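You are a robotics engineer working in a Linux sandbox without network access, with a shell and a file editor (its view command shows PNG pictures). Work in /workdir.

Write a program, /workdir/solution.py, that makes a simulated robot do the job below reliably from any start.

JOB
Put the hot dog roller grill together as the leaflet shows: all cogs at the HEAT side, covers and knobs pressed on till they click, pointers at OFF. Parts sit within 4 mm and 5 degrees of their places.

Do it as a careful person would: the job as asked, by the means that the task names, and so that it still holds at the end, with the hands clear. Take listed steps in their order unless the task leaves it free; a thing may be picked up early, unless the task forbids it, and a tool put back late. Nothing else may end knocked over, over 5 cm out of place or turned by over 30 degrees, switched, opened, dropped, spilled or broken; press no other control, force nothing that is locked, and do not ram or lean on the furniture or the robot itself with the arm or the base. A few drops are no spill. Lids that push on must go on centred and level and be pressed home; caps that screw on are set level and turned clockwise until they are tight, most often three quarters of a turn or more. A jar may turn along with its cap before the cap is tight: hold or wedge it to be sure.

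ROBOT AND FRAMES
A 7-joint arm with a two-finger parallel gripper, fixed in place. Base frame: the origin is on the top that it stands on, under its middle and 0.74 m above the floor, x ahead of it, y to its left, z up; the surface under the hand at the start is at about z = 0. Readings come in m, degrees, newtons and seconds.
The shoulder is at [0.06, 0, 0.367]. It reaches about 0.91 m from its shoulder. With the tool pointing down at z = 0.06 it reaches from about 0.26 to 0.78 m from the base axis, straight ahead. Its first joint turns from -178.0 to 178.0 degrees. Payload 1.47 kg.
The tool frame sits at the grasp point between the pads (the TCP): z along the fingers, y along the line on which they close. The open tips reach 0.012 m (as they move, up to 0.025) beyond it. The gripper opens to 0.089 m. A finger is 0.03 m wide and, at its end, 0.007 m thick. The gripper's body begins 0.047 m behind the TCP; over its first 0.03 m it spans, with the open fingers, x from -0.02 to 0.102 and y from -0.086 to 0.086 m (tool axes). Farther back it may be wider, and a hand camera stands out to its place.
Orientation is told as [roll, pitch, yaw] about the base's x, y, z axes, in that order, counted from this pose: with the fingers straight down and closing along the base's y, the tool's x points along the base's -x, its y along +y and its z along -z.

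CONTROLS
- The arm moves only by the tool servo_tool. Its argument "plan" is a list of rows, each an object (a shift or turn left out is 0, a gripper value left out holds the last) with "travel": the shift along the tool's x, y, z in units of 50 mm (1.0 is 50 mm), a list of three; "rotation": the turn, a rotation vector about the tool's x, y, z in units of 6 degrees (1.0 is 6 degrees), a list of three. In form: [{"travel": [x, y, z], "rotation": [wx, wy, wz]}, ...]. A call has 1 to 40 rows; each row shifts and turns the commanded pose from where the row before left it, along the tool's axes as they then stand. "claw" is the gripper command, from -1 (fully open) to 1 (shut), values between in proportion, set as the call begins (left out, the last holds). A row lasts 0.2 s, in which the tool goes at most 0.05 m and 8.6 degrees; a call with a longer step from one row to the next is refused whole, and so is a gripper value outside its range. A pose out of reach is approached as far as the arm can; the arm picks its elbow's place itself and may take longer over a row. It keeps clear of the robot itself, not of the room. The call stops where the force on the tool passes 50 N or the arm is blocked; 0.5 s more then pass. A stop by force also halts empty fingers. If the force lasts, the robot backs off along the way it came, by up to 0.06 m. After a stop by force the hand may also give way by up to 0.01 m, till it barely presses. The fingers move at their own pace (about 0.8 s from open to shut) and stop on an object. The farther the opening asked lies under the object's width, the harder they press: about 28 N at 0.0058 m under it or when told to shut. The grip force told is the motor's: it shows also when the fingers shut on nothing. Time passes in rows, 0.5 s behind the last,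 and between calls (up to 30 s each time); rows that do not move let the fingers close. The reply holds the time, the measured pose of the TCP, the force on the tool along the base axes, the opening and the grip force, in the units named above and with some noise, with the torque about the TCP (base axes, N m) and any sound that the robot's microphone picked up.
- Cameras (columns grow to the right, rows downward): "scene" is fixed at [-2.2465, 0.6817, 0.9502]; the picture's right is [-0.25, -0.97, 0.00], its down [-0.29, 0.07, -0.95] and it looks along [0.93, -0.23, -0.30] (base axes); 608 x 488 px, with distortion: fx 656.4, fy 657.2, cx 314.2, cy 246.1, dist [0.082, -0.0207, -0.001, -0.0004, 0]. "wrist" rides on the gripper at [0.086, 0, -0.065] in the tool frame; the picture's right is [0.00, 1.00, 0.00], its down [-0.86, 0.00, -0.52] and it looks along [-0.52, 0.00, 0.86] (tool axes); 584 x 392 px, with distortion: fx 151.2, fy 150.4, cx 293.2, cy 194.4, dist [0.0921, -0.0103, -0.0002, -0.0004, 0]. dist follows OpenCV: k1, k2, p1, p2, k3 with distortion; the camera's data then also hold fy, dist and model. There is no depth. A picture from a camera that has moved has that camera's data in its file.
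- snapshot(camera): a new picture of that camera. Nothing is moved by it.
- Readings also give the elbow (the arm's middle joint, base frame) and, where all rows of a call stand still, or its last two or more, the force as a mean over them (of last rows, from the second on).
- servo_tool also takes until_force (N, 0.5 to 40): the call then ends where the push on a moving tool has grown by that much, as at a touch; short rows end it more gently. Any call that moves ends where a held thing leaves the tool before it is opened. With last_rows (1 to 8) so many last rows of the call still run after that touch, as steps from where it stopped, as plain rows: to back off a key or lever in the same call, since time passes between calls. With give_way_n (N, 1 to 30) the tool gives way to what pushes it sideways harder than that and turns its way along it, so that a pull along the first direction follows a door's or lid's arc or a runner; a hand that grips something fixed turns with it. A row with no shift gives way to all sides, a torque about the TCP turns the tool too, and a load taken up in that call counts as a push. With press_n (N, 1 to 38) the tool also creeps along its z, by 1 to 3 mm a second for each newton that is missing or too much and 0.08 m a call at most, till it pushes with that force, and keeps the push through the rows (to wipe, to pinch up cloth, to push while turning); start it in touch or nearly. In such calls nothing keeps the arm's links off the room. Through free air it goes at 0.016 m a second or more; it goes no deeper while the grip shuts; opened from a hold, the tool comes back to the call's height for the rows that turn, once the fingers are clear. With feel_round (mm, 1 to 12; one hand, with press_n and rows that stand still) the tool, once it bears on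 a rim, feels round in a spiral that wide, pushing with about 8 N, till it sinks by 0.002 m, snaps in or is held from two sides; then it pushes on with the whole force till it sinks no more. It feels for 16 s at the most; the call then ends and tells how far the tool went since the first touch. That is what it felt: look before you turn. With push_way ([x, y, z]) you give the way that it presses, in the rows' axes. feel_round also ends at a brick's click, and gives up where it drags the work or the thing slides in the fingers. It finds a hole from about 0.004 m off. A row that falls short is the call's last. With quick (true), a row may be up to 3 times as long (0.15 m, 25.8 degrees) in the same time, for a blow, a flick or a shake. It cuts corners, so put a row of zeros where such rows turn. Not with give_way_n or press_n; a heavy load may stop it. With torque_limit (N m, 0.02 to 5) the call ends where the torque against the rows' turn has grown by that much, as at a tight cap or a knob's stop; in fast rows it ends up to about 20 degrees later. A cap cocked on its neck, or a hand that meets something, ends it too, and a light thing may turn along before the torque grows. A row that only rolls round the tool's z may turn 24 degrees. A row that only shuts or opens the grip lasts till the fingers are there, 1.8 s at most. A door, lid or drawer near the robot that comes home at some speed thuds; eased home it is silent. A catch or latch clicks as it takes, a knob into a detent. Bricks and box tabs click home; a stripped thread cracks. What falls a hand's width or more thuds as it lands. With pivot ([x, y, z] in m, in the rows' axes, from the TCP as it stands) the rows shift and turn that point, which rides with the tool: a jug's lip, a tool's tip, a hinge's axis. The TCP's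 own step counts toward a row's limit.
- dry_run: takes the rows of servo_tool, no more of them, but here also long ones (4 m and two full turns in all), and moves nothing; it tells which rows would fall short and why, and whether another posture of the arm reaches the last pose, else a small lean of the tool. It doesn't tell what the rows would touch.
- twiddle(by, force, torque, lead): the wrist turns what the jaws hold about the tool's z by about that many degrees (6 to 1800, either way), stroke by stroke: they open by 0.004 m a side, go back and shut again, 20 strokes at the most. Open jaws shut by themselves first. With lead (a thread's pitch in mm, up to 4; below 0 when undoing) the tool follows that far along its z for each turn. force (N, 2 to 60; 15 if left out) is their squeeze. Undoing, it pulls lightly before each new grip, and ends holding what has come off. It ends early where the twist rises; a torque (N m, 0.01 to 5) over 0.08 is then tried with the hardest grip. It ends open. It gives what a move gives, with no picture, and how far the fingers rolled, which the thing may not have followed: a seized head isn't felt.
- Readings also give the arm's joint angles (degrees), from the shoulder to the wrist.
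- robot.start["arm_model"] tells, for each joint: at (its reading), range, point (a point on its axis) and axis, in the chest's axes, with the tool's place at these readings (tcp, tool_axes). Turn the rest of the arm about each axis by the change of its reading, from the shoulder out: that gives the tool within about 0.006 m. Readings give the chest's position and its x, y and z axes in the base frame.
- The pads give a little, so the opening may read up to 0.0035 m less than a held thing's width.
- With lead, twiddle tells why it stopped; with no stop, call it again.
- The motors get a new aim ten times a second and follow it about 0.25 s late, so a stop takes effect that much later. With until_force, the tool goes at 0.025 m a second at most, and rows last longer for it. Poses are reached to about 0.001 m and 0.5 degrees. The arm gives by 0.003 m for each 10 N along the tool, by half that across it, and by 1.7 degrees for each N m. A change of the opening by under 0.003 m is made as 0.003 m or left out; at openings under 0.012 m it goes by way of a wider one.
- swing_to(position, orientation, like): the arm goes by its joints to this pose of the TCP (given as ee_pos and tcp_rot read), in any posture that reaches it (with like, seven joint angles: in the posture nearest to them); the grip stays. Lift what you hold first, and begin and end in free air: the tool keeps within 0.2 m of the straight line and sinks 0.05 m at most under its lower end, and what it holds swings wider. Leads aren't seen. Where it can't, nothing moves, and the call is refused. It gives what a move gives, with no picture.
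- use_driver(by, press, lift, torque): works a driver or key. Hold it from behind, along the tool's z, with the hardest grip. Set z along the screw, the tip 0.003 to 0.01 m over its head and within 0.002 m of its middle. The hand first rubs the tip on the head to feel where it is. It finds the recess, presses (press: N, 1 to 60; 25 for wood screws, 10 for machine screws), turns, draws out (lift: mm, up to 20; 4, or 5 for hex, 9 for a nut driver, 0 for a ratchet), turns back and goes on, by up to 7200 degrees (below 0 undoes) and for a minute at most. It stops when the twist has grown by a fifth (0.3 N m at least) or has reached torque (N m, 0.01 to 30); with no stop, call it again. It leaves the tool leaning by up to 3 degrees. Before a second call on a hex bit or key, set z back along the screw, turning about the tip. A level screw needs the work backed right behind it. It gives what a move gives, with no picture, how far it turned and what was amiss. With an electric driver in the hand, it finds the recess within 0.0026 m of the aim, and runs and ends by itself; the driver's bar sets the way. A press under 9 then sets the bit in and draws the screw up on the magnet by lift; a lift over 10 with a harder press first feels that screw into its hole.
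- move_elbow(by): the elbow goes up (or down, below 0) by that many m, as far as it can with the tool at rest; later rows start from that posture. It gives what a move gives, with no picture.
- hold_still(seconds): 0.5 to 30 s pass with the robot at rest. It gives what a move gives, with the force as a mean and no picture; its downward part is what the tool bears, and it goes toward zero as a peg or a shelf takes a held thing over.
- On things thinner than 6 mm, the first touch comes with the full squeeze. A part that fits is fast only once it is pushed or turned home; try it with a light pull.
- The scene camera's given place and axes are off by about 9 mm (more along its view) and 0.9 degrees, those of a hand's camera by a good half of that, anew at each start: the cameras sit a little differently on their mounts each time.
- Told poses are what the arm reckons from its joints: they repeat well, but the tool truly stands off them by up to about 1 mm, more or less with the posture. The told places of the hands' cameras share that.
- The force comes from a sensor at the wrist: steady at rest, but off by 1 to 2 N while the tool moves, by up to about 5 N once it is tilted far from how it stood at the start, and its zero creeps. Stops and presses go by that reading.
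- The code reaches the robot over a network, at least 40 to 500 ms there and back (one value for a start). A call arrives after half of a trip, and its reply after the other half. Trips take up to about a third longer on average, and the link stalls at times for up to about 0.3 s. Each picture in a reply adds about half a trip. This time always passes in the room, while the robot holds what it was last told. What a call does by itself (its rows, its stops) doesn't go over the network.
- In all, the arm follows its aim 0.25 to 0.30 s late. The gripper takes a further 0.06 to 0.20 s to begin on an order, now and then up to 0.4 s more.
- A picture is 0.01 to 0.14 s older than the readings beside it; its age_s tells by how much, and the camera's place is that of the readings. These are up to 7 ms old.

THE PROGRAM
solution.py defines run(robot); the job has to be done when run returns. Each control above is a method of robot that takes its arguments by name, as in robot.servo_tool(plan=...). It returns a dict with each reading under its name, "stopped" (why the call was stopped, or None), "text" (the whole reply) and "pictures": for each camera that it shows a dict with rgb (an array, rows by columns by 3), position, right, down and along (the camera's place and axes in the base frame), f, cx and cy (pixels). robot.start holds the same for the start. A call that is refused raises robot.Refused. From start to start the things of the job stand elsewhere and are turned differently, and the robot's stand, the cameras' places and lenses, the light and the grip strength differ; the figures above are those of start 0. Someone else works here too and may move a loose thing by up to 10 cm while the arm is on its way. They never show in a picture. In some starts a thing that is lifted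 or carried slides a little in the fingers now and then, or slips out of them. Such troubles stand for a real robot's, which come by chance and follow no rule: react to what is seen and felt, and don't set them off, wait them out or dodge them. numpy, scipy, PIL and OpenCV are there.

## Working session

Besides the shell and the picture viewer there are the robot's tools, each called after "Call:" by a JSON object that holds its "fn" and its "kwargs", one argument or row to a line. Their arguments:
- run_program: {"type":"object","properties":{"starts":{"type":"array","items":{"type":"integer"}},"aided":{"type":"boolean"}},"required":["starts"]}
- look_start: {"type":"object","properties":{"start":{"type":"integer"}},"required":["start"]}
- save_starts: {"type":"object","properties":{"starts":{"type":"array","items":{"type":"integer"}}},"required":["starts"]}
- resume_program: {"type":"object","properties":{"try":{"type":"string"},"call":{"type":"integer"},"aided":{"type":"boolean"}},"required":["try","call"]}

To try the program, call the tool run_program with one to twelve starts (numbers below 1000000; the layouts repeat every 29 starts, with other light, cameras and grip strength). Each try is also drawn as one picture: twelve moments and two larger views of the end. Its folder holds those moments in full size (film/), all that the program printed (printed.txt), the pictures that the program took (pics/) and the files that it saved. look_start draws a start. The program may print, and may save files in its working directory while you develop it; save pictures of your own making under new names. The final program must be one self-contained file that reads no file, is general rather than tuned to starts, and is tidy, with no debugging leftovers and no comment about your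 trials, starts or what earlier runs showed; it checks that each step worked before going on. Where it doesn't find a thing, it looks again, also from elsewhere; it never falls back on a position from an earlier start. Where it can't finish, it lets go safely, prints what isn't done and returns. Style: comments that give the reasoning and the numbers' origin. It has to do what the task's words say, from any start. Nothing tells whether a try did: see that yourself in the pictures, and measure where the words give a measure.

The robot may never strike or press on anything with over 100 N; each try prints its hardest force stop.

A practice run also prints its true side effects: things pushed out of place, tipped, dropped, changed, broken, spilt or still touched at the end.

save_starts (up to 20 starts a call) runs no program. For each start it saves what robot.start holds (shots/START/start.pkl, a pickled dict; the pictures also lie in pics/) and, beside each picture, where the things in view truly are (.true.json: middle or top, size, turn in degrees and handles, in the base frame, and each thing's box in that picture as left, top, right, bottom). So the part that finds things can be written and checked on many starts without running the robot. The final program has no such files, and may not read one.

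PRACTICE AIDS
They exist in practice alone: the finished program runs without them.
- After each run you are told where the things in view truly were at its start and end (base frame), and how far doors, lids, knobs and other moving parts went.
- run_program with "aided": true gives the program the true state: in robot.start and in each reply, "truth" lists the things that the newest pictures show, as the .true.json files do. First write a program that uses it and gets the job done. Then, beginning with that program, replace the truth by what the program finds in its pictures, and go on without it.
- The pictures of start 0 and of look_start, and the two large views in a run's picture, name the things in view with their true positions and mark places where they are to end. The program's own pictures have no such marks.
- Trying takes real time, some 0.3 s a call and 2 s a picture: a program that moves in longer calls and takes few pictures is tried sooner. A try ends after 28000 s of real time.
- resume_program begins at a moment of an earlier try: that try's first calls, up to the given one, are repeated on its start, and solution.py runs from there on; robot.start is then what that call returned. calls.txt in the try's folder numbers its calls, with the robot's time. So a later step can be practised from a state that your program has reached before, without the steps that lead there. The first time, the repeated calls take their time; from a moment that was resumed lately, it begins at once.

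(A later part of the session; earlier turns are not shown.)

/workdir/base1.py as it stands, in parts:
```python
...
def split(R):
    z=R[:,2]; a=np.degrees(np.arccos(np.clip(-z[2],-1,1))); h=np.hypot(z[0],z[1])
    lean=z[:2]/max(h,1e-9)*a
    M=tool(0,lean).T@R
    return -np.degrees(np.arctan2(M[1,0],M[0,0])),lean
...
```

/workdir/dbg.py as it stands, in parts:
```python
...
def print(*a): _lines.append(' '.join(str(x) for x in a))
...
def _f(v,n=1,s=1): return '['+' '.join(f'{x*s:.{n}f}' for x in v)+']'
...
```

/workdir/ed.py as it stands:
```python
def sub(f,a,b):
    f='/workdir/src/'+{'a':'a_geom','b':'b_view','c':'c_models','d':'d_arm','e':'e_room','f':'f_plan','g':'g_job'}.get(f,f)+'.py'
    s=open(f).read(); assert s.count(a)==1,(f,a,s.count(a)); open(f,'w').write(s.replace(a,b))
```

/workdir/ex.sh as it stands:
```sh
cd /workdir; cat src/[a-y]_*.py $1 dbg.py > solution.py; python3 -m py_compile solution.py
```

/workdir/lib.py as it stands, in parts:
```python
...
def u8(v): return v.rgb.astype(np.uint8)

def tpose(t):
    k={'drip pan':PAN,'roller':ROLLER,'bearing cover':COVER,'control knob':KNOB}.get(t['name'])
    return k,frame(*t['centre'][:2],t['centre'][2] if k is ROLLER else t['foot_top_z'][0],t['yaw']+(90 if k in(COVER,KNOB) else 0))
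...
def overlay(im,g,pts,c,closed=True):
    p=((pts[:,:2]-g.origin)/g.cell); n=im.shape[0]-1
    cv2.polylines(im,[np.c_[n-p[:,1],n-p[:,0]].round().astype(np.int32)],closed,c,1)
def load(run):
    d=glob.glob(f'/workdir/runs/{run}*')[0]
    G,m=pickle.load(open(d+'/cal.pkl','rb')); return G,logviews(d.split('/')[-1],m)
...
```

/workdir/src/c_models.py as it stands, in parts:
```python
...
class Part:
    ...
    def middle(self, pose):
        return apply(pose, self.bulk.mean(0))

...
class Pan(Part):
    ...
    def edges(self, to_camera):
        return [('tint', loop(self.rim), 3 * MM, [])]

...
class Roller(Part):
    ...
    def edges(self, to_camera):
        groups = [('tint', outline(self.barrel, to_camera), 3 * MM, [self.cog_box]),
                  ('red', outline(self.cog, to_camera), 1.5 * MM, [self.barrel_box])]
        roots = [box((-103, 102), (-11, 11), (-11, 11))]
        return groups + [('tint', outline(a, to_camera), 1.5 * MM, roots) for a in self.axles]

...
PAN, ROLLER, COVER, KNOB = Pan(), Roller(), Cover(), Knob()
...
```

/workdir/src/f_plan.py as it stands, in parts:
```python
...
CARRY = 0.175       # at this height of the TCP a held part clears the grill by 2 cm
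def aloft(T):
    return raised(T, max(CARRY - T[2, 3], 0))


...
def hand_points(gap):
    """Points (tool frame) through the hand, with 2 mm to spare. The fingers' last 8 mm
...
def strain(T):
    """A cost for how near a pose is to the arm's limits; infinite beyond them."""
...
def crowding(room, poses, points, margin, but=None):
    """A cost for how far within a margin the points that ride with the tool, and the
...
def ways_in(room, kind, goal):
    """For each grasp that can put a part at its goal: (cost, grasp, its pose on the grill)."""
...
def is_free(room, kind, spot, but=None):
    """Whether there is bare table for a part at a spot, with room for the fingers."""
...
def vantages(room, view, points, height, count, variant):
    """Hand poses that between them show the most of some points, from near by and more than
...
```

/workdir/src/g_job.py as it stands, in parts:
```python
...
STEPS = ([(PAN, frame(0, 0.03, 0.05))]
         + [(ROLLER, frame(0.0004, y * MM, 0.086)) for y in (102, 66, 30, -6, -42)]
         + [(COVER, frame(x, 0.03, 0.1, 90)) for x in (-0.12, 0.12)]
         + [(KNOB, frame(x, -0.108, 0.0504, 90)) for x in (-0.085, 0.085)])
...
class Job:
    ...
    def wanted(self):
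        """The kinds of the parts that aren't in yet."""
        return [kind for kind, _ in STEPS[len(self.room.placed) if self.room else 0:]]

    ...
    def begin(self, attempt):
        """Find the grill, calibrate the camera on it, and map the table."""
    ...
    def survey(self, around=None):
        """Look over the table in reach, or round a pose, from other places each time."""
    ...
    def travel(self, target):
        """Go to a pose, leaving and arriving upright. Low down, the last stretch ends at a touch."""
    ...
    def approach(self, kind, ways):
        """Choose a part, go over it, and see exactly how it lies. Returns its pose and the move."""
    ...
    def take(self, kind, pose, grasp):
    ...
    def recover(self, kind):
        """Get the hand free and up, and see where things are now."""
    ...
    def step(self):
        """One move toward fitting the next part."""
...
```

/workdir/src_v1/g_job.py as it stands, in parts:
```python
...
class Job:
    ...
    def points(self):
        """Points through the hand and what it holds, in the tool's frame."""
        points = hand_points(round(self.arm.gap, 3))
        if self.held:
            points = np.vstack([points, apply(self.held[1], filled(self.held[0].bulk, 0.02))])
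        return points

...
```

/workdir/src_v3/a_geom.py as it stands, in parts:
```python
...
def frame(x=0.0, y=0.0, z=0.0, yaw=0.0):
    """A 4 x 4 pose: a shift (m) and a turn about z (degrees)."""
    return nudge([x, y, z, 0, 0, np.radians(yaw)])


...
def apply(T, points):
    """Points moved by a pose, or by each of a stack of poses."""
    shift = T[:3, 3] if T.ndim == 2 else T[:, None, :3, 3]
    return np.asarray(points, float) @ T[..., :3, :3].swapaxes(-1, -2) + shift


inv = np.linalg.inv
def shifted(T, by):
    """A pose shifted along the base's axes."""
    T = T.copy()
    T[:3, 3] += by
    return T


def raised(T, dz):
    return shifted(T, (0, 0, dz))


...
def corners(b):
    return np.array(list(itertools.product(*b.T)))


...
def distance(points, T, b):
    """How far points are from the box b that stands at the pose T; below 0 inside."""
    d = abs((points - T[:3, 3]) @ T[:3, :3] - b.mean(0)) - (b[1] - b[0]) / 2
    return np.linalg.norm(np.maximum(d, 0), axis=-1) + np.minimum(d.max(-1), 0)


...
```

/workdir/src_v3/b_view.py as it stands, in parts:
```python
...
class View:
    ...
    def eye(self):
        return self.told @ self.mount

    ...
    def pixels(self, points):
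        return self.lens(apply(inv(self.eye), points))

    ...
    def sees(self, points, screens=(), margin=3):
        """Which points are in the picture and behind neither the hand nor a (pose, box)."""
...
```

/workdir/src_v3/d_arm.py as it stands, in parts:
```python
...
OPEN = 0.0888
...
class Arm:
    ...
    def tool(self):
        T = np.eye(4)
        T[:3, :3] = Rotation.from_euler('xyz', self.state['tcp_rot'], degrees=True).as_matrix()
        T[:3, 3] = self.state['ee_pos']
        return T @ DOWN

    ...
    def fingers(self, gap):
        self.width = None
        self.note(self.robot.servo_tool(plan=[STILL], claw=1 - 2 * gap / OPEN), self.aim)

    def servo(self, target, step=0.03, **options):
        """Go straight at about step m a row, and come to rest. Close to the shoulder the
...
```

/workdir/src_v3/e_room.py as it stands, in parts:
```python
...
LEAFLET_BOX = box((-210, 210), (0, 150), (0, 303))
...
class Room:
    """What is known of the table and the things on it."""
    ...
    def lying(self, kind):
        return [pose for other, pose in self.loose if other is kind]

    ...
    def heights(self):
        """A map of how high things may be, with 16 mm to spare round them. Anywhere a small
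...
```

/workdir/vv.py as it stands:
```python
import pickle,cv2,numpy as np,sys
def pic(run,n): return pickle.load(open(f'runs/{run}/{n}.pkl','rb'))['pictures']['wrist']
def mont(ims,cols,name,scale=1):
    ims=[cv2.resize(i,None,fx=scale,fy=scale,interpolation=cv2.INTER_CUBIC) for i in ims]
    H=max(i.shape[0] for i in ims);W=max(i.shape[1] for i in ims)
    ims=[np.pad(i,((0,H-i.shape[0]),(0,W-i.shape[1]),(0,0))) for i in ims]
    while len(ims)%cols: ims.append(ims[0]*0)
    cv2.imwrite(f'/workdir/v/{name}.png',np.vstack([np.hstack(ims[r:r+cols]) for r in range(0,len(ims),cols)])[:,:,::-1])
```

View /workdir/v/b.png

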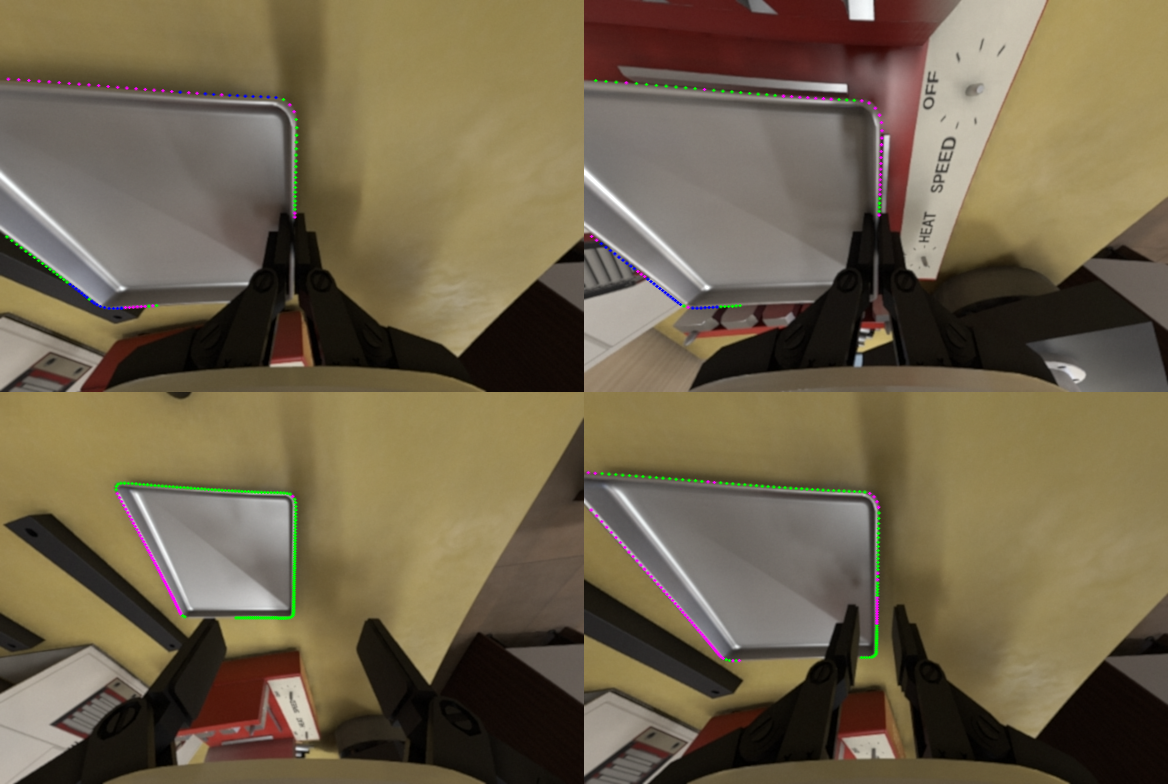

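```bash
cd /workdir && awk '/DROPPED/{c=1} c' runs/027_start33/trace.txt | grep -v "^  #" | head -24 | cut -c1-200; grep -E "^  #(40[2-9]|41[0-3]) " runs/027_start33/trace.txt | cut -c1-170; grep -B6 -A12 "plan drag" runs/027_start57/trace.txt | grep -v "^  #" | cut -c1-170; grep -E "stock" runs/027_start57/trace.txt | head -20; ls runs/027_start33/film runs/027_start33/pics | head -30 | tr '\n' ' '
```

```text
  DROPPED control knob from [204 -164 55] grill frame [283 -54 55] [([0.209, -0.204, 0.015], -45.0, 95, [-0.008, 0.039]), ([0.184, 0.207, 0.06], -94.0, 0, [0.05, 0.07])]
  refind grill [-0.  -0.1  0. ] 1.0
  survey False [(0.27, -62.0, 100.0), (0.27, -50.0, 10.0), (0.27, -50.0, -80.0)]
    stock control knob [ 0.202 -0.211  0.015] -130 0.83
  refind [ 0.1 -0.4 -0.9] -0.2 -0.1 0.7 TRUE[-0.5 -0.3 0.9] yaw172.8 tilt95
  plan park [0.25 -54.08 0.03 -106.29 0.00 -0.00] [0.49 -55.00 0.03 0.00 55.00 -0.00]
  refind [ 0.  -0.  -0.1] 0.0 -0.1 0.7 TRUE[-0.5 -0.3 1.0] yaw173.1 tilt95
Trouble with the control knob: it is not where it was seen.
== control knob 10
  survey False [(0.3, -69.0, -60.0), (0.3, -57.0, -60.0), (0.2, -57.0, 120.0)]
    stock control knob [ 0.202 -0.211  0.015] -130 0.9
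  refind [ 0.1 -0.6 -0.8] -0.2 -0.1 0.7 TRUE[-0.5 -0.3 0.8] yaw172.9 tilt95
  plan park [0.25 -54.06 0.03 -106.19 0.00 -0.00] [0.49 -55.00 0.03 0.00 55.00 -0.00]
  refind [ 0.  -0.2 -0.2] 0.0 -0.1 0.68 TRUE[-0.5 -0.0 1.0] yaw173.3 tilt95
Trouble with the control knob: it is not where it was seen.
== control knob 10
  survey False [(0.23, -64.0, -30.0), (0.23, -64.0, 60.0), (0.23, -52.0, -120.0)]
    stock control knob [ 0.202 -0.211  0.015] -130 0.82
  refind [ 0.1 -0.5 -0.9] -0.2 -0.1 0.74 TRUE[-0.5 -0.3 0.8] yaw172.8 tilt95
  plan park [0.25 -54.05 0.03 -106.28 -0.00 -0.00] [0.49 -55.00 0.03 0.00 55.00 0.00]
  refind [ 0.  -0.  -0.2] 0.0 -0.1 0.7 TRUE[-0.5 -0.2 1.0] yaw172.9 tilt95
  grip [0. 0. 0.] [ 0.  0. -0.] 1.0 TRUE[0.3 0.9 0.3] yaw173.8 tilt93
  route [(0.25, -54, 89), (0.45, -55, 89), (0.49, -55, 89), (0.49, -55, 89)]
== control knob 10
  #402 swing  t737 [264.8 -286.0 89.2] [0.0 27.6 178.8] F[0.4 -0.3 -0.6] M[0.06 0.02 0.00] g30.8 q[-134 31 66 161 28 -4 -100]  
  #403 swing  t739 [291.6 -326.1 89.0] [0.4 41.3 152.2] F[0.0 -0.8 -0.8] M[0.07 -0.04 0.05] g30.8 q[-124 49 51 162 -1 -38 -63]  
  #404 swing  t740 [319.3 -367.5 89.3] [0.2 55.1 125.3] F[-0.1 -0.8 -0.7] M[0.03 -0.04 0.04] g30.8 q[-89 58 32 151 4 -78 -32]  
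  #405 swing  t742 [339.1 -398.6 89.5] [0.0 55.2 125.2] F[-0.2 -1.0 -0.9] M[0.03 -0.07 0.07] g30.8 q[-71 51 16 146 2 -71 -14]  
  #406 servo plan=7 until=8 t744 [339.0 -398.7 63.8] [0.0 55.2 125.2] F[-0.4 -0.8 -0.5] M[0.05 -0.06 0.08] g30.8 q[-70 57 14 143 1 -73 -14]  
  #407 servo plan=26 until=4 t749 [338.7 -398.2 26.9] [0.0 55.2 125.2] F[-0.3 -0.7 0.4] M[0.02 -0.06 0.06] g30.8 q[-69 64 13 137 -0 -75 -14] stopped in row 22: TOUCH 
  #408 servo plan=1 claw=0.1 t751 [338.7 -398.2 26.8] [0.0 55.2 125.2] F[-0.5 -0.6 -0.5] M[0.01 -0.08 0.07] g40.0 q[-69 64 13 137 -0 -75 -14]  
  #409 servo plan=7 t753 [339.0 -397.8 71.7] [0.0 55.2 125.2] F[-0.5 -1.1 -0.7] M[0.05 -0.08 0.11] g40.0 q[-69 55 14 144 1 -72 -13]  
  #410 servo plan=6 t757 [338.6 -397.6 175.0] [0.0 55.2 125.2] F[-0.3 -0.6 -0.6] M[0.01 -0.06 0.05] g40.0 q[-72 30 19 156 5 -59 -11]  
  #411 swing  t759 [342.3 -403.6 175.4] [-1.4 33.3 125.9] F[0.0 -0.1 -0.4] M[0.00 -0.02 0.00] g40.0 q[-65 13 8 150 -8 -15 4]  
  #412 swing  t761 [345.3 -408.4 175.0] [-2.3 11.8 127.4] F[0.1 0.5 -0.3] M[-0.02 0.01 -0.02] g40.0 q[-59 13 3 133 6 23 -8]  
  #413 swing  t762 [350.1 -410.3 171.1] [-3.0 4.7 128.3] F[0.0 -0.3 -0.3] M[0.08 0.01 0.00] g40.0 q[-58 17 3 125 4 34 -8] the force on the tool passed its limit at 50 N (
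  RESULT roller False [ 0. -0.  0.] -0.0 TRUE[0.1 -0.3 0.0] yaw0.3 tilt4
== roller 6
  refind [-7.8  5.2  0. ] 1.1 1.0 0.68 TRUE[3.4 -3.7 10.5] yaw-0.5 tilt3
  plan drag [0.23 -20.20 0.05 -90.00 0.00 0.00] [0.18 -16.14 0.05 -85.94 0.00 0.00]
  refind [-0.2  0.2  0. ] -0.1 1.0 0.51 TRUE[3.6 -3.9 10.5] yaw-0.5 tilt3
== roller 6
    stock bearing cover [ 0.359 -0.565  0.   ] 90 1.0
    stock bearing cover [ 0.412 -0.564  0.   ] 90 0.98
    stock roller [0.267 0.112 0.024] 0 0.8
    stock roller [0.27  0.064 0.024] -178 0.73
    stock roller [0.269 0.019 0.024] 1 0.69
    stock roller [ 0.271 -0.028  0.024] 1 0.65
    stock roller [ 0.269 -0.075  0.014] -180 0.54
    stock drip pan [ 0.214 -0.56   0.   ] 79 0.99
    stock control knob [-0.019 -0.662  0.   ] 107 1.0
    stock control knob [ 0.328 -0.738  0.   ] -106 0.98
    stock roller [ 0.53  -0.159  0.014] -180 0.69
    stock roller [ 0.262 -0.07   0.024] -180 0.56
    stock roller [-0.136 -0.288  0.024] -90 0.43
    stock roller [-0.134 -0.51   0.024] 85 0.41
    stock roller [ 0.631 -0.08   0.024] 90 0.4
runs/027_start33/film: 00_0s.png 01_27s.png 02_80s.png 03_105s.png 04_153s.png 05_195s.png 06_276s.png 07_344s.png 08_476s.png 09_589s.png 10_767s.png 11_847s.png  runs/027_start33/pics: 000_scene.json 000_scene.png 000_wrist.json 000_wrist.png 006_wrist.json 006_wrist.png 009_wrist.json 009_wrist.png 014_wrist.json 014_wrist.png 018_wrist.json 018_wrist.png 023_wrist.json 023_wrist.png 027_wrist.json 
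```

View /workdir/runs/027_start33/film.png

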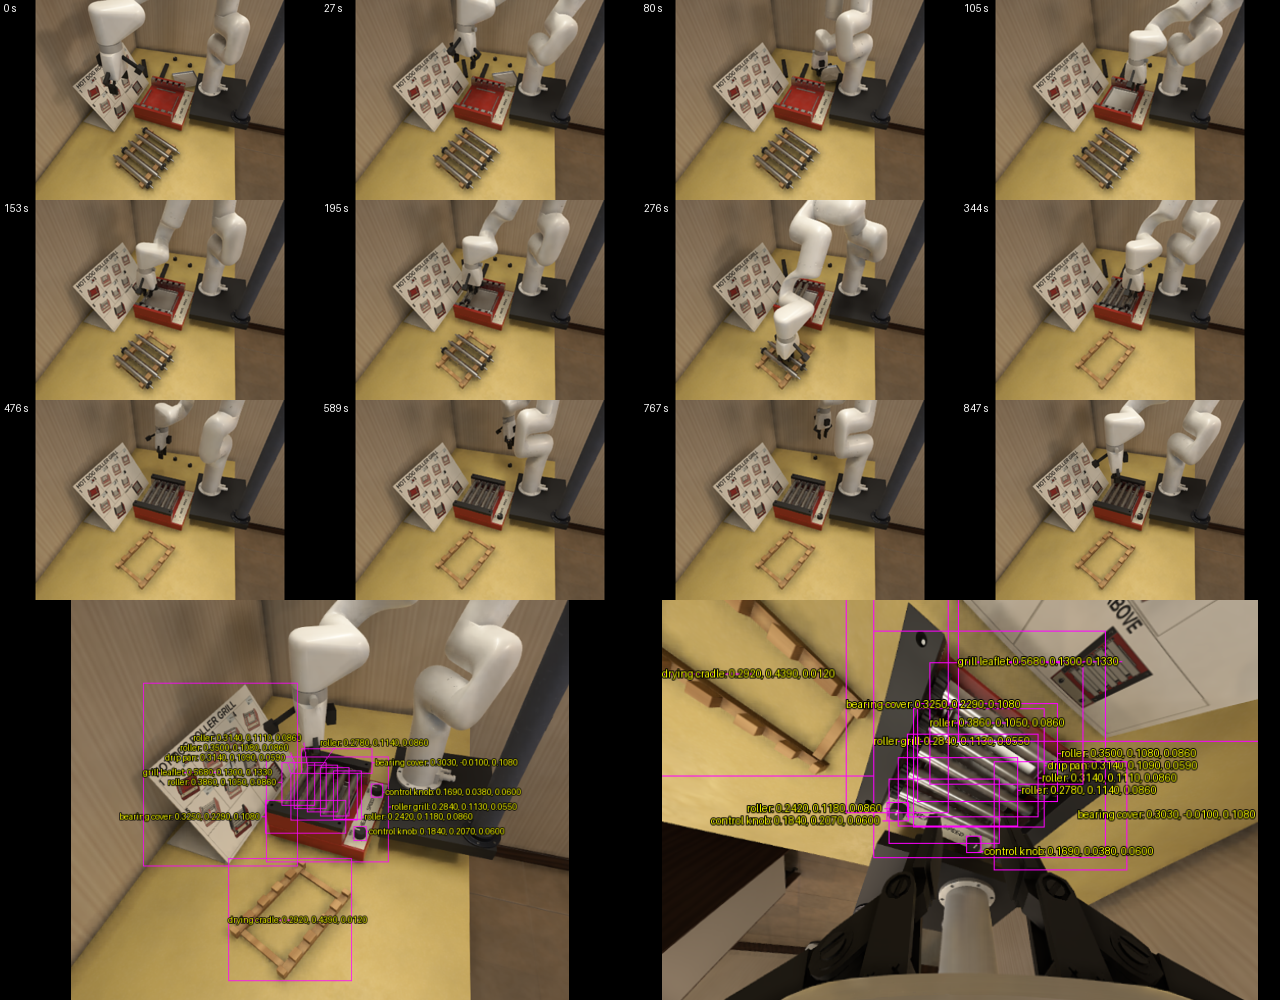

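```bash
cd /workdir && cat > t27.py <<'E'
from lib import *
ims=[]
for run in sys.argv[1:]:
    G,V=load(run); V.pop(0); S=list(V.values())[:7]
    room=Room(S,G); g=room.ground
    rgb=np.zeros(g.points.shape); tot=np.zeros(g.seen.shape)
    P=g.points*[1,1,0]
    for v in S:
        uv=v.pixels(P).astype(np.float32); seen=uv[...,0]>0; seen[seen]=v.sees(P[seen])
        w=seen/np.linalg.norm(P-v.eye[:3,3],axis=-1)**8; tot+=w; rgb+=w[...,None]*cv2.remap(v.rgb,uv[...,0],uv[...,1],cv2.INTER_LINEAR)
    im=np.ascontiguousarray((rgb/np.maximum(tot,1e-9)[...,None]).astype(np.uint8)[::-1,::-1])
    T,b=room.table; overlay(im,g,apply(T,corners(b)[[0,2,6,4]]),(0,255,255))
    overlay(im,g,apply(room.leaflet,corners(LEAFLET_BOX)[[0,1,5,4]]),(255,0,255))
    print(run,apply(T,corners(b)[[0,2,6,4]])[:,:2].round(2).tolist())
    ims.append(im[20:360])
mont(ims,3,'b')
E
python3 t27.py 027_start33 027_start35 027_start39 027_start44 027_start30 027_start57
```

```text
027_start33 [[-0.08, -0.48], [-0.1, 0.71], [0.69, 0.72], [0.71, -0.47]]
027_start35 [[-0.09, -0.58], [-0.09, 0.61], [0.69, 0.62], [0.7, -0.57]]
027_start39 [[0.54, -0.68], [-0.29, 0.15], [0.27, 0.71], [1.1, -0.12]]
027_start44 [[-0.09, -0.37], [-0.09, 0.81], [0.69, 0.81], [0.69, -0.37]]
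027_start30 [[0.64, -0.82], [-0.14, -0.82], [-0.14, 0.36], [0.64, 0.36]]
027_start57 [[-0.15, -0.87], [-0.16, 0.3], [0.64, 0.31], [0.66, -0.86]]
```

View /workdir/v/b.png

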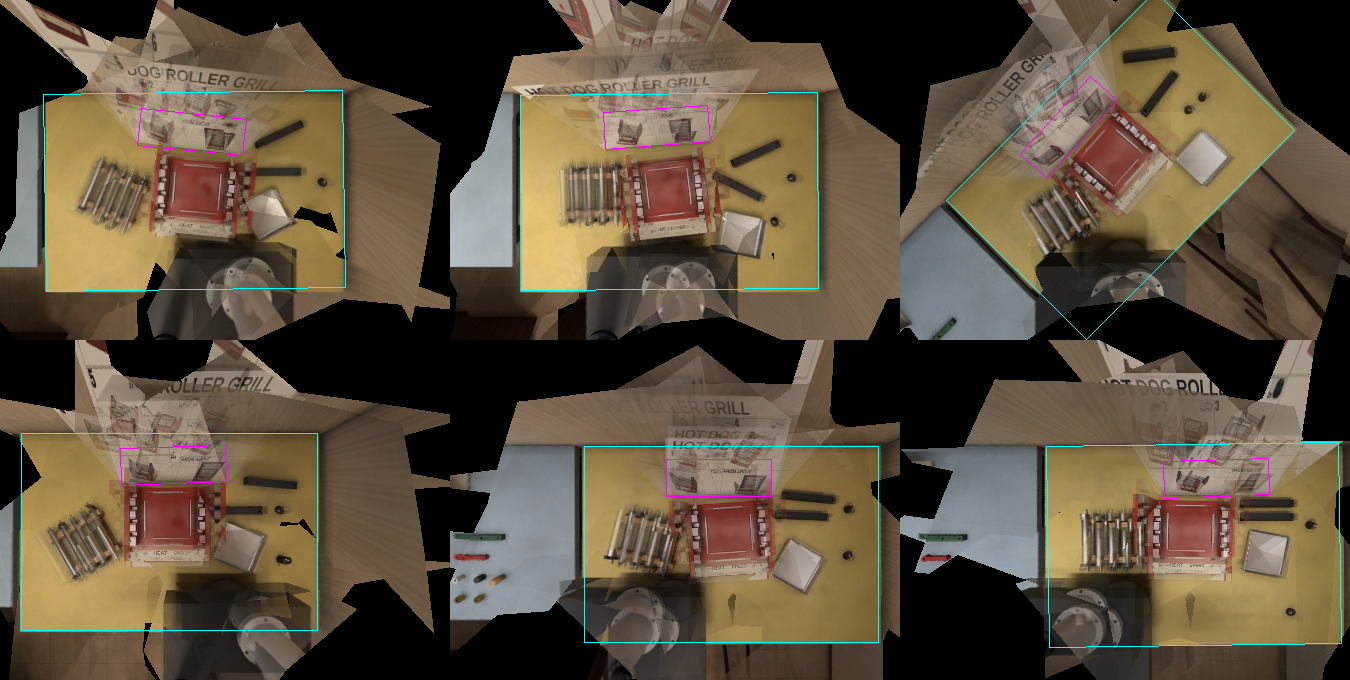

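```bash
cd /workdir && python3 - <<'E'
from ed import sub
sub('f','''    # Walls stand right behind some of the table's edges.
    overhang = max(distance(points, *room.table).max(), 0)
    return 4 * np.sum(np.maximum(1 - np.array(gaps) / margin, 0) ** 2) + 60 * overhang
''','''    # Walls stand right behind some of the table's edges, so it goes beyond them only if it must.
    overhang = max(1 + distance(points, *room.table).max() / 0.015, 0)
    return 4 * np.sum(np.maximum(1 - np.array(gaps) / margin, 0) ** 2) + min(4 * overhang ** 2, 25 + overhang)
''')
sub('f','''    return (spot for spot in spots if is_free(room, kind, spot))''','''    return (spot for spot in spots if distance(spot[:3, 3], *room.table) < -0.12 and is_free(room, kind, spot))''')
sub('f','''def ways_in(room, kind, goal):
    """For each grasp that can put a part at its goal: (cost, grasp, its pose on the grill)."""
    ways = []
''','''def ways_in(room, kind, goal):
    """For each grasp that can put a part at its goal: (cost, grasp, its pose on the grill)."""
    ways, stray = [], max(room.lying(kind), key=lambda T: T[2, 3], default=None)
''')
sub('f','''room.grill @ goal, grasp, kind.release)''','''room.grill @ goal, grasp, kind.release, stray)''')
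sub('c','''    slips, slide = {0: (8, 1)}, (2, 0, 0, 0, 0, 0)
    sag = 0.02
''','''    slips, slide = {}, (1, 0, 0, 0, 0, 0)
    sag, likely = 0.02, 0.6
''')
sub('g','''        if share > kind.likely:
            pose[:]''','''        if share > kind.likely - 0.1:
            pose[:]''')
sub('g','''        for k in range(3):
            if k == 1:
                others = vantages(room, self.view, apply(place, corners(kind.bulk)), CARRY, 2, self.surveys)
            self.travel(others[k - 1] if k else aloft(self.arm.aim))
''','''        marks = apply(room.grill @ goal, corners(kind.bulk))
        for vantage in [aloft(self.arm.aim)] + vantages(room, self.view, marks, 0.19, 2, self.surveys):
            self.travel(vantage)
''')
sub('f','''        if strain(poses[k]) + crowding(room, [poses[k]], hand_points(OPEN), 0.04) < 3:''','''        if strain(poses[k]) + crowding(room, [poses[k]], hand_points(OPEN), 0.03) < 3:''')
sub('g','''        points = room.ground.points[::8, ::8].reshape(-1, 3)
''','''        points = np.dstack([room.ground.points[..., :2], room.heights()])[::8, ::8].reshape(-1, 3)
''')
sub('g','''(0.2, 3))''','''(0.22, 4))''')
E
cat > e7.py <<'E'

def run(robot):
    job=Job(robot); arm=job.arm
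    job.begin(0); room=job.room
    rng=np.random.default_rng(int(abs(room.grill[0,3]*1e6+arm.mount[0,3]*1e7)))
    notes=[]
    def place():
        for _ in range(3):
            try:
                n=len(room.placed); job.step()
                if len(room.placed)>n: return
            except Trouble as e:
                print('Trouble',e)
                try: job.recover(job.wanted[0])
                except Trouble as e: print('Trouble',e)
    def drop(kind,goal,far):
        try:
            ways=ways_in(room,kind,goal)
            pose,move=job.approach(kind,ways)
            if move.how!='fit': return
            job.take(kind,pose,move.grasp)
            B=room.grill@move.end@inv(job.held[1]); v=(arm.aim-B)[:3,3]*[1,1,0]
            B=shifted(B,v/np.linalg.norm(v)*min(far,np.linalg.norm(v)-0.03)); B=raised(B,kind.hover+0.003 if kind is KNOB and far<0.02 else 0.058 if kind is not KNOB else 0.085)
            B=frame(*B[:3,3],rng.normal()*far*120)@frame(*-B[:3,3])@B
            job.travel(B)
            p=arm.tool@job.held[1]; arm.fingers(0.07); job.held=None
            arm.servo(raised(arm.aim,0.05)); arm.fingers(0)
            n0=len(robot.log); job.survey(p)
            print('DROP',kind.name,round(far,2),_f(apply(inv(room.grill),p[:3,3]),0,1000))
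            notes.append(dict(kind=kind.name,pose=p,calls=(n0,len(robot.log)),placed=[(k.name,g) for k,g in room.placed],loose=[(k.name,g) for k,g in room.loose]))
            _pk.dump(notes,open('notes.pkl','wb'))
            room.loose=[l for l in room.loose if np.hypot(*(l[1]-p)[:2,3])>0.06 or l[0] is not kind]
        except Trouble as e:
            print('Trouble',e)
            if job.held: arm.fingers(0.07); job.held=None
    k=rng.integers(0,4)
    for _ in range(1+k): place()
    drop(ROLLER,STEPS[1+k][1],rng.uniform(0.01,0.13))
    drop(ROLLER,STEPS[2+k][1],rng.uniform(0.15,0.3))
    drop(COVER,STEPS[7][1],rng.uniform(0.0,0.05))
    drop(KNOB,STEPS[9][1],rng.uniform(0.0,0.06))
    drop(COVER,STEPS[6][1],rng.uniform(0.0,0.1))
    drop(KNOB,STEPS[8][1],rng.uniform(0.0,0.12))
E
sh ex.sh e7.py
```

```text
(no output)
```

Call:
{"fn": "run_program", "kwargs": {
  "starts": [62,64,65,66,70,76],
  "aided": true
}}

```text
start 62: the program ran to its end; ended at 455 s after 249 calls; force stops 0; side effects: none; picture: runs/028_start62/film.png
truly, at the start (base frame, m): roller grill middle [0.284, 0.113, 0.055], turned -95.0 degrees; drip pan middle [0.215, -0.16, 0.009], turned 27.0 degrees; roller middle [0.327, 0.523, 0.024], turned -23.0 degrees; roller middle [0.308, 0.479, 0.024], turned 157.0 degrees; roller middle [0.29, 0.437, 0.024], turned -23.0 degrees; roller middle [0.272, 0.393, 0.024], turned -23.0 degrees; roller middle [0.254, 0.349, 0.024], turned 157.0 degrees; bearing cover middle [0.381, -0.2, 0.008], turned 1.0 degrees; control knob middle [0.217, -0.333, 0.01], turned -112.0 degrees; bearing cover middle [0.529, -0.216, 0.008], turned -156.0 degrees; control knob middle [0.341, -0.388, 0.01], turned -117.0 degrees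; grill leaflet middle [0.568, 0.13, 0.133], turned -97.0 degrees
truly, at the end (base frame, m): roller grill middle [0.284, 0.113, 0.055], turned -95.0 degrees; drip pan middle [0.314, 0.11, 0.059], turned 175.0 degrees; roller middle [0.328, 0.526, 0.024], turned -23.0 degrees; roller middle [0.31, 0.482, 0.024], turned 157.0 degrees; roller middle [0.291, 0.439, 0.024], turned -23.0 degrees; roller middle [0.327, 0.332, 0.057], turned -65.0 degrees; roller middle [0.366, 0.146, 0.093], turned -103.0 degrees; bearing cover middle [0.319, 0.206, 0.122], turned 75.0 degrees; control knob middle [0.172, 0.013, 0.06], turned -93.0 degrees; bearing cover middle [0.324, -0.103, 0.008], turned 123.0 degrees; control knob middle [0.344, -0.392, 0.01], turned -116.0 degrees

start 64: the program ran to its end; ended at 514 s after 274 calls; force stops 0; side effects: none; picture: runs/028_start64/film.png
truly, at the start (base frame, m): roller grill middle [0.286, 0.023, 0.055], turned -84.0 degrees; drip pan middle [0.139, -0.254, 0.009], turned -102.0 degrees; roller middle [0.294, 0.409, 0.024], turned 2.0 degrees; roller middle [0.296, 0.361, 0.024], turned -178.0 degrees; roller middle [0.298, 0.315, 0.024], turned 2.0 degrees; roller middle [0.3, 0.268, 0.024], turned 2.0 degrees; roller middle [0.302, 0.22, 0.024], turned -178.0 degrees; bearing cover middle [0.322, -0.25, 0.008], turned -26.0 degrees; control knob middle [0.185, -0.398, 0.01], turned -46.0 degrees; bearing cover middle [0.453, -0.322, 0.008], turned 23.0 degrees; control knob middle [0.357, -0.466, 0.01], turned 8.0 degrees; grill leaflet middle [0.58, 0.074, 0.133], turned -86.0 degrees
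truly, at the end (base frame, m): roller grill middle [0.286, 0.023, 0.055], turned -84.0 degrees; drip pan middle [0.315, 0.025, 0.059], turned -84.0 degrees; roller middle [0.42, 0.082, 0.066], turned -49.0 degrees; roller middle [0.352, 0.362, 0.036], turned -72.0 degrees; roller middle [0.298, 0.313, 0.024], turned 2.0 degrees; roller middle [0.3, 0.265, 0.023], turned 2.0 degrees; roller middle [0.302, 0.218, 0.024], turned -178.0 degrees; bearing cover middle [0.301, 0.144, 0.131], turned 101.0 degrees; control knob middle [0.188, -0.073, 0.062], turned -83.0 degrees; control knob middle [0.197, 0.009, 0.06], turned -76.0 degrees; drying cradle middle [0.298, 0.313, 0.012], turned -88.0 degrees; grill leaflet middle [0.58, 0.074, 0.133], turned -86.0 degrees

start 65: the program ran to its end; ended at 494 s after 260 calls; force stops 0; side effects: none; picture: runs/028_start65/film.png
truly, at the start (base frame, m): roller grill middle [0.295, -0.256, 0.055], turned -90.0 degrees; drip pan middle [0.129, -0.566, 0.009], turned -93.0 degrees; roller middle [0.212, 0.147, 0.024], turned 29.0 degrees; roller middle [0.236, 0.105, 0.024], turned -151.0 degrees; roller middle [0.258, 0.065, 0.024], turned 29.0 degrees; roller middle [0.281, 0.024, 0.024], turned 29.0 degrees; roller middle [0.305, -0.018, 0.024], turned -151.0 degrees; bearing cover middle [0.33, -0.571, 0.008], turned 3.0 degrees; control knob middle [0.27, -0.61, 0.01], turned 3.0 degrees; bearing cover middle [0.554, -0.615, 0.008], turned -40.0 degrees; control knob middle [0.259, -0.677, 0.01], turned 9.0 degrees; grill leaflet middle [0.588, -0.236, 0.133], turned -91.0 degrees
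truly, at the end (base frame, m): roller grill middle [0.295, -0.256, 0.055], turned -90.0 degrees; drip pan middle [0.324, -0.256, 0.059], turned -90.0 degrees; roller middle [0.212, 0.148, 0.024], turned 29.0 degrees; roller middle [0.235, 0.107, 0.024], turned -151.0 degrees; roller middle [0.32, -0.056, 0.079], turned -109.0 degrees; roller middle [0.28, 0.025, 0.023], turned 29.0 degrees; roller middle [0.348, -0.214, 0.091], turned -102.0 degrees; bearing cover middle [0.261, -0.25, 0.078], turned -145.0 degrees; control knob middle [0.124, -0.19, 0.01], turned 62.0 degrees; bearing cover middle [0.554, -0.615, 0.008], turned -40.0 degrees; control knob middle [0.259, -0.677, 0.01], turned 9.0 degrees; drying cradle middle [0.258, 0.066, 0.012], turned -61.0 degrees; grill leaflet middle [0.588, -0.236, 0.133], turned -91.0 degrees

start 66: the program ran to its end; ended at 538 s after 299 calls; force stops 0; side effects: none; picture: runs/028_start66/film.png
truly, at the start (base frame, m): roller grill middle [0.302, -0.177, 0.055], turned -92.0 degrees; drip pan middle [0.176, -0.446, 0.009], turned -91.0 degrees; roller middle [0.264, 0.229, 0.024], turned 21.0 degrees; roller middle [0.282, 0.184, 0.024], turned -159.0 degrees; roller middle [0.298, 0.141, 0.024], turned 21.0 degrees; roller middle [0.316, 0.097, 0.024], turned 21.0 degrees; roller middle [0.333, 0.053, 0.024], turned -159.0 degrees; bearing cover middle [0.316, -0.451, 0.008], turned 12.0 degrees; control knob middle [0.374, -0.686, 0.01], turned 94.0 degrees; bearing cover middle [0.496, -0.494, 0.008], turned 69.0 degrees; control knob middle [0.204, -0.588, 0.01], turned 9.0 degrees; grill leaflet middle [0.568, -0.165, 0.133], turned -90.0 degrees; drying cradle middle [0.299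, 0.141, 0.012], turned -69.0 degrees
truly, at the end (base frame, m): roller grill middle [0.302, -0.177, 0.055], turned -92.0 degrees; drip pan middle [0.333, -0.179, 0.059], turned -91.0 degrees; roller middle [0.267, 0.099, 0.032], turned -113.0 degrees; roller middle [0.368, -0.179, 0.086], turned -92.0 degrees; roller middle [0.405, -0.181, 0.086], turned -92.0 degrees; roller middle [0.335, -0.119, 0.096], turned -107.0 degrees; roller middle [0.332, 0.053, 0.024], turned -159.0 degrees; bearing cover middle [0.316, -0.451, 0.008], turned 12.0 degrees; control knob middle [0.221, -0.173, 0.06], turned -98.0 degrees; bearing cover middle [0.362, -0.137, 0.107], turned 125.0 degrees; control knob middle [0.16, -0.549, 0.01], turned 6.0 degrees; grill leaflet middle [0.568, -0.165, 0.133], turned -90.0 degrees; drying cradle middle [0.299, 0.141, 0.012], turned -69.0 degrees

start 70: the program ran to its end; ended at 521 s after 299 calls; force stops 0; side effects: none; picture: runs/028_start70/film.png
truly, at the start (base frame, m): roller grill middle [0.28, 0.117, 0.055], turned -91.0 degrees; drip pan middle [0.2, -0.135, 0.009], turned 97.0 degrees; roller middle [0.226, 0.512, 0.024], turned 8.0 degrees; roller middle [0.233, 0.464, 0.024], turned -172.0 degrees; roller middle [0.239, 0.419, 0.024], turned 8.0 degrees; roller middle [0.246, 0.372, 0.024], turned 8.0 degrees; roller middle [0.253, 0.325, 0.024], turned -172.0 degrees; bearing cover middle [0.367, -0.14, 0.008], turned -17.0 degrees; bearing cover middle [0.54, -0.243, 0.008], turned 93.0 degrees; control knob middle [0.285, -0.297, 0.01], turned -163.0 degrees; grill leaflet middle [0.559, 0.241, 0.133], turned -90.0 degrees; drying cradle middle [0.24, 0.418, 0.012], turned -82.0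 degrees
truly, at the end (base frame, m): roller grill middle [0.28, 0.117, 0.055], turned -91.0 degrees; drip pan middle [0.31, 0.117, 0.059], turned -91.0 degrees; roller middle [0.382, 0.115, 0.086], turned -91.0 degrees; roller middle [0.327, 0.175, 0.094], turned -71.0 degrees; roller middle [0.258, 0.407, 0.039], turned -80.0 degrees; roller middle [0.246, 0.372, 0.023], turned 8.0 degrees; roller middle [0.253, 0.325, 0.024], turned -172.0 degrees; bearing cover middle [0.3, 0.135, 0.094], turned 87.0 degrees; control knob middle [0.17, 0.169, 0.06], turned -81.0 degrees; bearing cover middle [0.276, -0.073, 0.008], turned 110.0 degrees; drying cradle middle [0.24, 0.418, 0.012], turned -82.0 degrees

start 76: the program crashed; ended at 38 s after 24 calls; force stops 0; side effects: none; picture: runs/028_start76/film.png
truly, at the start (base frame, m): roller grill middle [0.304, 0.214, 0.055], turned -93.0 degrees; drip pan middle [0.237, -0.081, 0.009], turned -107.0 degrees; roller middle [0.263, 0.627, 0.024], turned -19.0 degrees; roller middle [0.248, 0.581, 0.024], turned 161.0 degrees; roller middle [0.233, 0.538, 0.024], turned -19.0 degrees; roller middle [0.218, 0.493, 0.024], turned -19.0 degrees; roller middle [0.202, 0.448, 0.024], turned 161.0 degrees; bearing cover middle [0.393, -0.06, 0.008], turned -6.0 degrees; control knob middle [0.182, -0.276, 0.01], turned -145.0 degrees; bearing cover middle [0.489, -0.101, 0.008], turned -4.0 degrees; control knob middle [0.25, -0.252, 0.01], turned -103.0 degrees; grill leaflet middle [0.58, 0.265, 0.133], turned -90.0 degrees; drying cradle middle [0.233, 0.537, 0.012], turned -109.0 degrees
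truly, at the end (base frame, m): roller grill middle [0.304, 0.214, 0.055], turned -93.0 degrees; drip pan middle [0.237, -0.081, 0.009], turned -107.0 degrees; roller middle [0.263, 0.627, 0.024], turned -19.0 degrees; roller middle [0.248, 0.581, 0.024], turned 161.0 degrees; roller middle [0.233, 0.538, 0.024], turned -19.0 degrees; roller middle [0.218, 0.493, 0.024], turned -19.0 degrees; roller middle [0.202, 0.448, 0.024], turned 161.0 degrees; bearing cover middle [0.393, -0.06, 0.008], turned -6.0 degrees; control knob middle [0.182, -0.276, 0.01], turned -145.0 degrees; bearing cover middle [0.489, -0.101, 0.008], turned -4.0 degrees; control knob middle [0.25, -0.252, 0.01], turned -103.0 degrees; grill leaflet middle [0.58, 0.265, 0.133], turned -90.0 degrees; drying cradle middle [0.233, 0.537, 0.012], turned -109.0 degrees
Traceback (most recent call last):
  File "solution.py", line 1819, in run
    try: _run(r)
         ~~~~^^^
  File "solution.py", line 1749, in run
    job.begin(0); room=job.room
    ~~~~~~~~~^^^
  File "solution.py", line 1386, in begin
    raise Trouble('the grill is not to be seen')
<run_path>.Trouble: the grill is not to be seen
```

```bash
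cd /workdir && grep -E "DROP|Trouble|^first|^grill|RESULT" runs/028*/trace.txt | grep -v "RESULT.*TRUE\[-\?[01]" | sed 's/runs.028_//;s/.trace.txt//' | cut -c1-120 | tr '\n' ';'; cat > dr.py <<'E'
from lib import *
KINDS={k.name:k for k in (PAN,ROLLER,COVER,KNOB)}
def cases(pat):
    for d in sorted(glob.glob(f'/workdir/runs/{pat}*/notes.pkl')):
        run=d.split('/')[-2]; G,V=load(run); V.pop(0); S=list(V.values())[:7]; room=Room(S,G); strays=[]
        for n in pickle.load(open(d,'rb')):
            views=[v for i,v in V.items() if n['calls'][0]<=i<n['calls'][1]]
            kind=KINDS[n['kind']]; room.placed=[(KINDS[k],g) for k,g in n['placed']]
            T={}
            for v in views:
                for t in v.truth or []: T[t['name'],tuple(np.round(t['centre'],2))]=t
            T=list(T.values())
            C=[t for t in T if t['name']==kind.name and not any(np.linalg.norm(k.middle(G@g)-t['centre'])<0.005 for k,g in room.placed) and not any(np.linalg.norm(np.array(s['centre'])-t['centre'])<0.012 for s in strays) and not (kind is ROLLER and abs(t['centre'][2]-0.0235)<0.001)]
            t=min(C,key=lambda t:np.linalg.norm((kind.middle(n['pose'])-t['centre'])[:2])) if C else None
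            room.loose=[tpose(x) for x in T if tpose(x)[0] and x is not t and x['centre'][2]<0.025]
            yield run,room,kind,n['pose'],views,t,list(strays)
            if t: strays.append(t)
if __name__=='__main__':
    ims=[]
    for run,room,kind,p,views,t,strays in cases(sys.argv[1]):
        if kind.name[-4:] not in sys.argv[2] or not views: continue
        print(run,kind.name,len(views),t and (t['centre'],t['yaw'],t['tilt']))
        c=np.array(t['centre']) if t else p[:3,3]
        v=min(views,key=lambda v:np.linalg.norm(v.eye[:3,3]-c)+1-v.sees(c[None])[0]); u=v.pixels(c).astype(int)
        im=np.pad(u8(v),((150,150),(150,150),(0,0)))[u[1]+40:u[1]+260,u[0]+40:u[0]+260]
        if im.size: ims.append(im)
    mont(ims,4,'b',1.5)
E
python3 dr.py 028 ller
```

```text
start62:first 0.9554794520547946;start62:grill [0.2839 0.1125] -95.2 0.95 [ 1.9 -0.6  1.5] [-0.16  0.75  0.15];start62:DROP roller 0.06 [-46 71 143];start62:DROP roller 0.19 [-172 -2 144];start62:DROP bearing cover 0.04 [148 64 158];start62:DROP control knob 0.03 [110 -103 136];start62:DROP bearing cover 0.01 [-114 31 158];start62:Trouble the way is blocked;start64:first 0.9078498293515358;start64:grill [0.2862 0.0227] -83.5 0.93 [ -5.    3.5 -10.2] [0.31 0.13 0.11];start64:DROP roller 0.08 [-82 92 144];start64:DROP roller 0.3 [-287 67 144];start64:DROP bearing cover 0.01 [124 31 158];start64:DROP control knob 0.0 [86 -108 103];start64:DROP bearing cover 0.0 [-116 29 158];start64:DROP control knob 0.09 [1 -90 135];start65:first 0.9247311827956989;start65:grill [ 0.2944 -0.2556] -90.2 0.9 [ 2.3 -1.5 -3.3] [-0.16 -0.55 -0.24];start65:DROP roller 0.11 [-99 67 144];start65:DROP roller 0.2 [-197 17 144];start65:DROP bearing cover 0.04 [158 28 158];start65:DROP control knob 0.06 [141 -91 135];start65:DROP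 bearing cover 0.08 [-40 25 158];start65:DROP control knob 0.0 [-82 -109 104];start66:first 0.8666666666666667;start66:grill [ 0.303  -0.1777] -91.4 0.91 [0.9 3.7 2.3] [-0.63  0.13 -0.13];start66:DROP roller 0.08 [-80 32 144];start66:DROP roller 0.26 [-259 -18 144];start66:Trouble it is not where it was seen;start66:Trouble it is not where it was seen;start66:DROP bearing cover 0.05 [-73 49 158];start66:Trouble the arm fell short;start70:first 0.9767441860465116;start70:grill [0.2803 0.1178] -91.5 0.94 [0.3 2.4 8.5] [0.26 0.09 0.09];start70:DROP roller 0.08 [-75 46 144];start70:DROP roller 0.26 [-256 -23 144];start70:DROP bearing cover 0.02 [134 44 159];start70:DROP control knob 0.05 [136 -90 135];start70:DROP bearing cover 0.08 [-38 39 158];start70:DROP control knob 0.04 [-48 -113 135];start76:first 0.6724738675958188;start76:grill [0.3088 0.2064] -91.9 0.56 [ 1.2 -3.9  3.7] [-0.21  0.75 -0.73];028_start62 roller 4 ([0.362, 0.147, 0.093], -101.0, 38)
028_start62 roller 4 ([0.327, 0.332, 0.057], -65.0, 142)
028_start64 roller 4 ([0.42, 0.082, 0.066], -49.0, 130)
028_start64 roller 4 ([0.352, 0.362, 0.036], -72.0, 148)
028_start65 roller 4 ([0.356, -0.179, 0.098], -101.0, 36)
028_start65 roller 4 ([0.32, -0.056, 0.079], -109.0, 51)
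028_start66 roller 4 ([0.335, -0.117, 0.097], -107.0, 24)
028_start66 roller 4 ([0.267, 0.099, 0.032], -113.0, 35)
028_start70 roller 4 ([0.322, 0.182, 0.096], -75.0, 18)
028_start70 roller 4 ([0.258, 0.407, 0.039], -80.0, 17)
```

View /workdir/v/b.png

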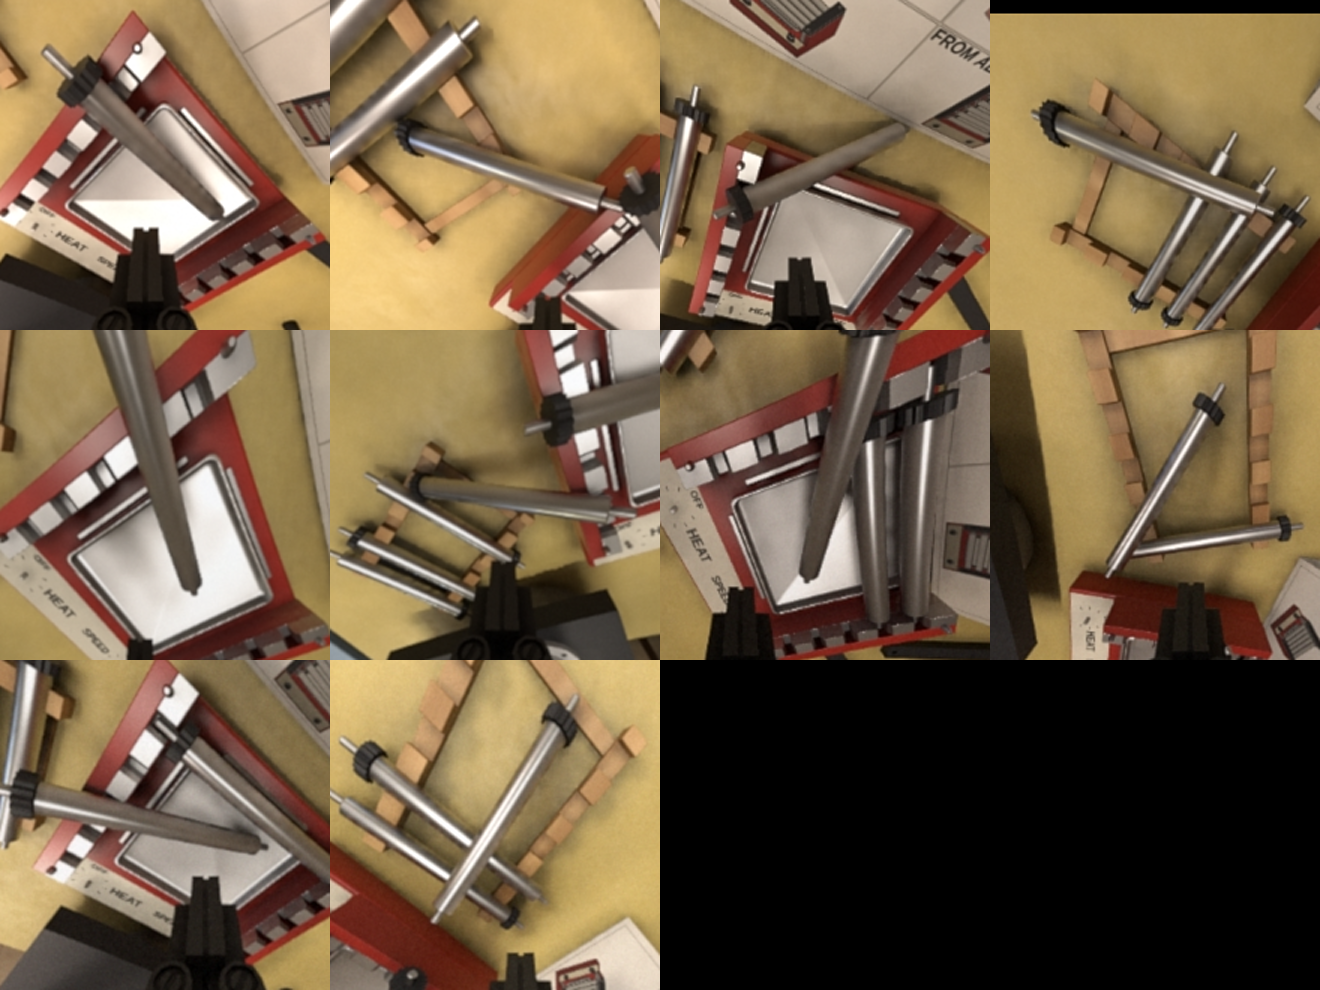

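```bash
cd /workdir && python3 dr.py 028 "over knob"
```

```text
028_start62 bearing cover 4 ([0.33, -0.109, 0.016], 123.0, 141)
028_start62 control knob 4 ([0.172, 0.013, 0.06], -93.0, 0)
028_start62 bearing cover 4 ([0.319, 0.206, 0.122], 75.0, 17)
028_start64 bearing cover 4 ([0.334, -0.132, 0.008], 93.0, 0)
028_start64 control knob 4 ([0.188, -0.073, 0.062], -83.0, 0)
028_start64 bearing cover 4 ([0.301, 0.144, 0.131], 101.0, 9)
028_start64 control knob 4 ([0.197, 0.009, 0.06], -76.0, 0)
028_start65 bearing cover 4 ([0.301, -0.495, 0.008], -102.0, 180)
028_start65 control knob 4 ([0.154, -0.431, 0.01], 24.0, 0)
028_start65 bearing cover 4 ([0.261, -0.25, 0.078], -144.0, 175)
028_start65 control knob 4 ([0.124, -0.19, 0.01], 62.0, 180)
028_start66 bearing cover 4 ([0.362, -0.137, 0.107], 125.0, 9)
028_start70 bearing cover 4 ([0.323, -0.096, 0.02], 94.0, 6)
028_start70 control knob 4 ([0.045, -0.131, 0.015], -26.0, 95)
028_start70 bearing cover 4 ([0.3, 0.135, 0.094], 87.0, 21)
028_start70 control knob 4 ([0.17, 0.169, 0.06], -81.0, 0)
```

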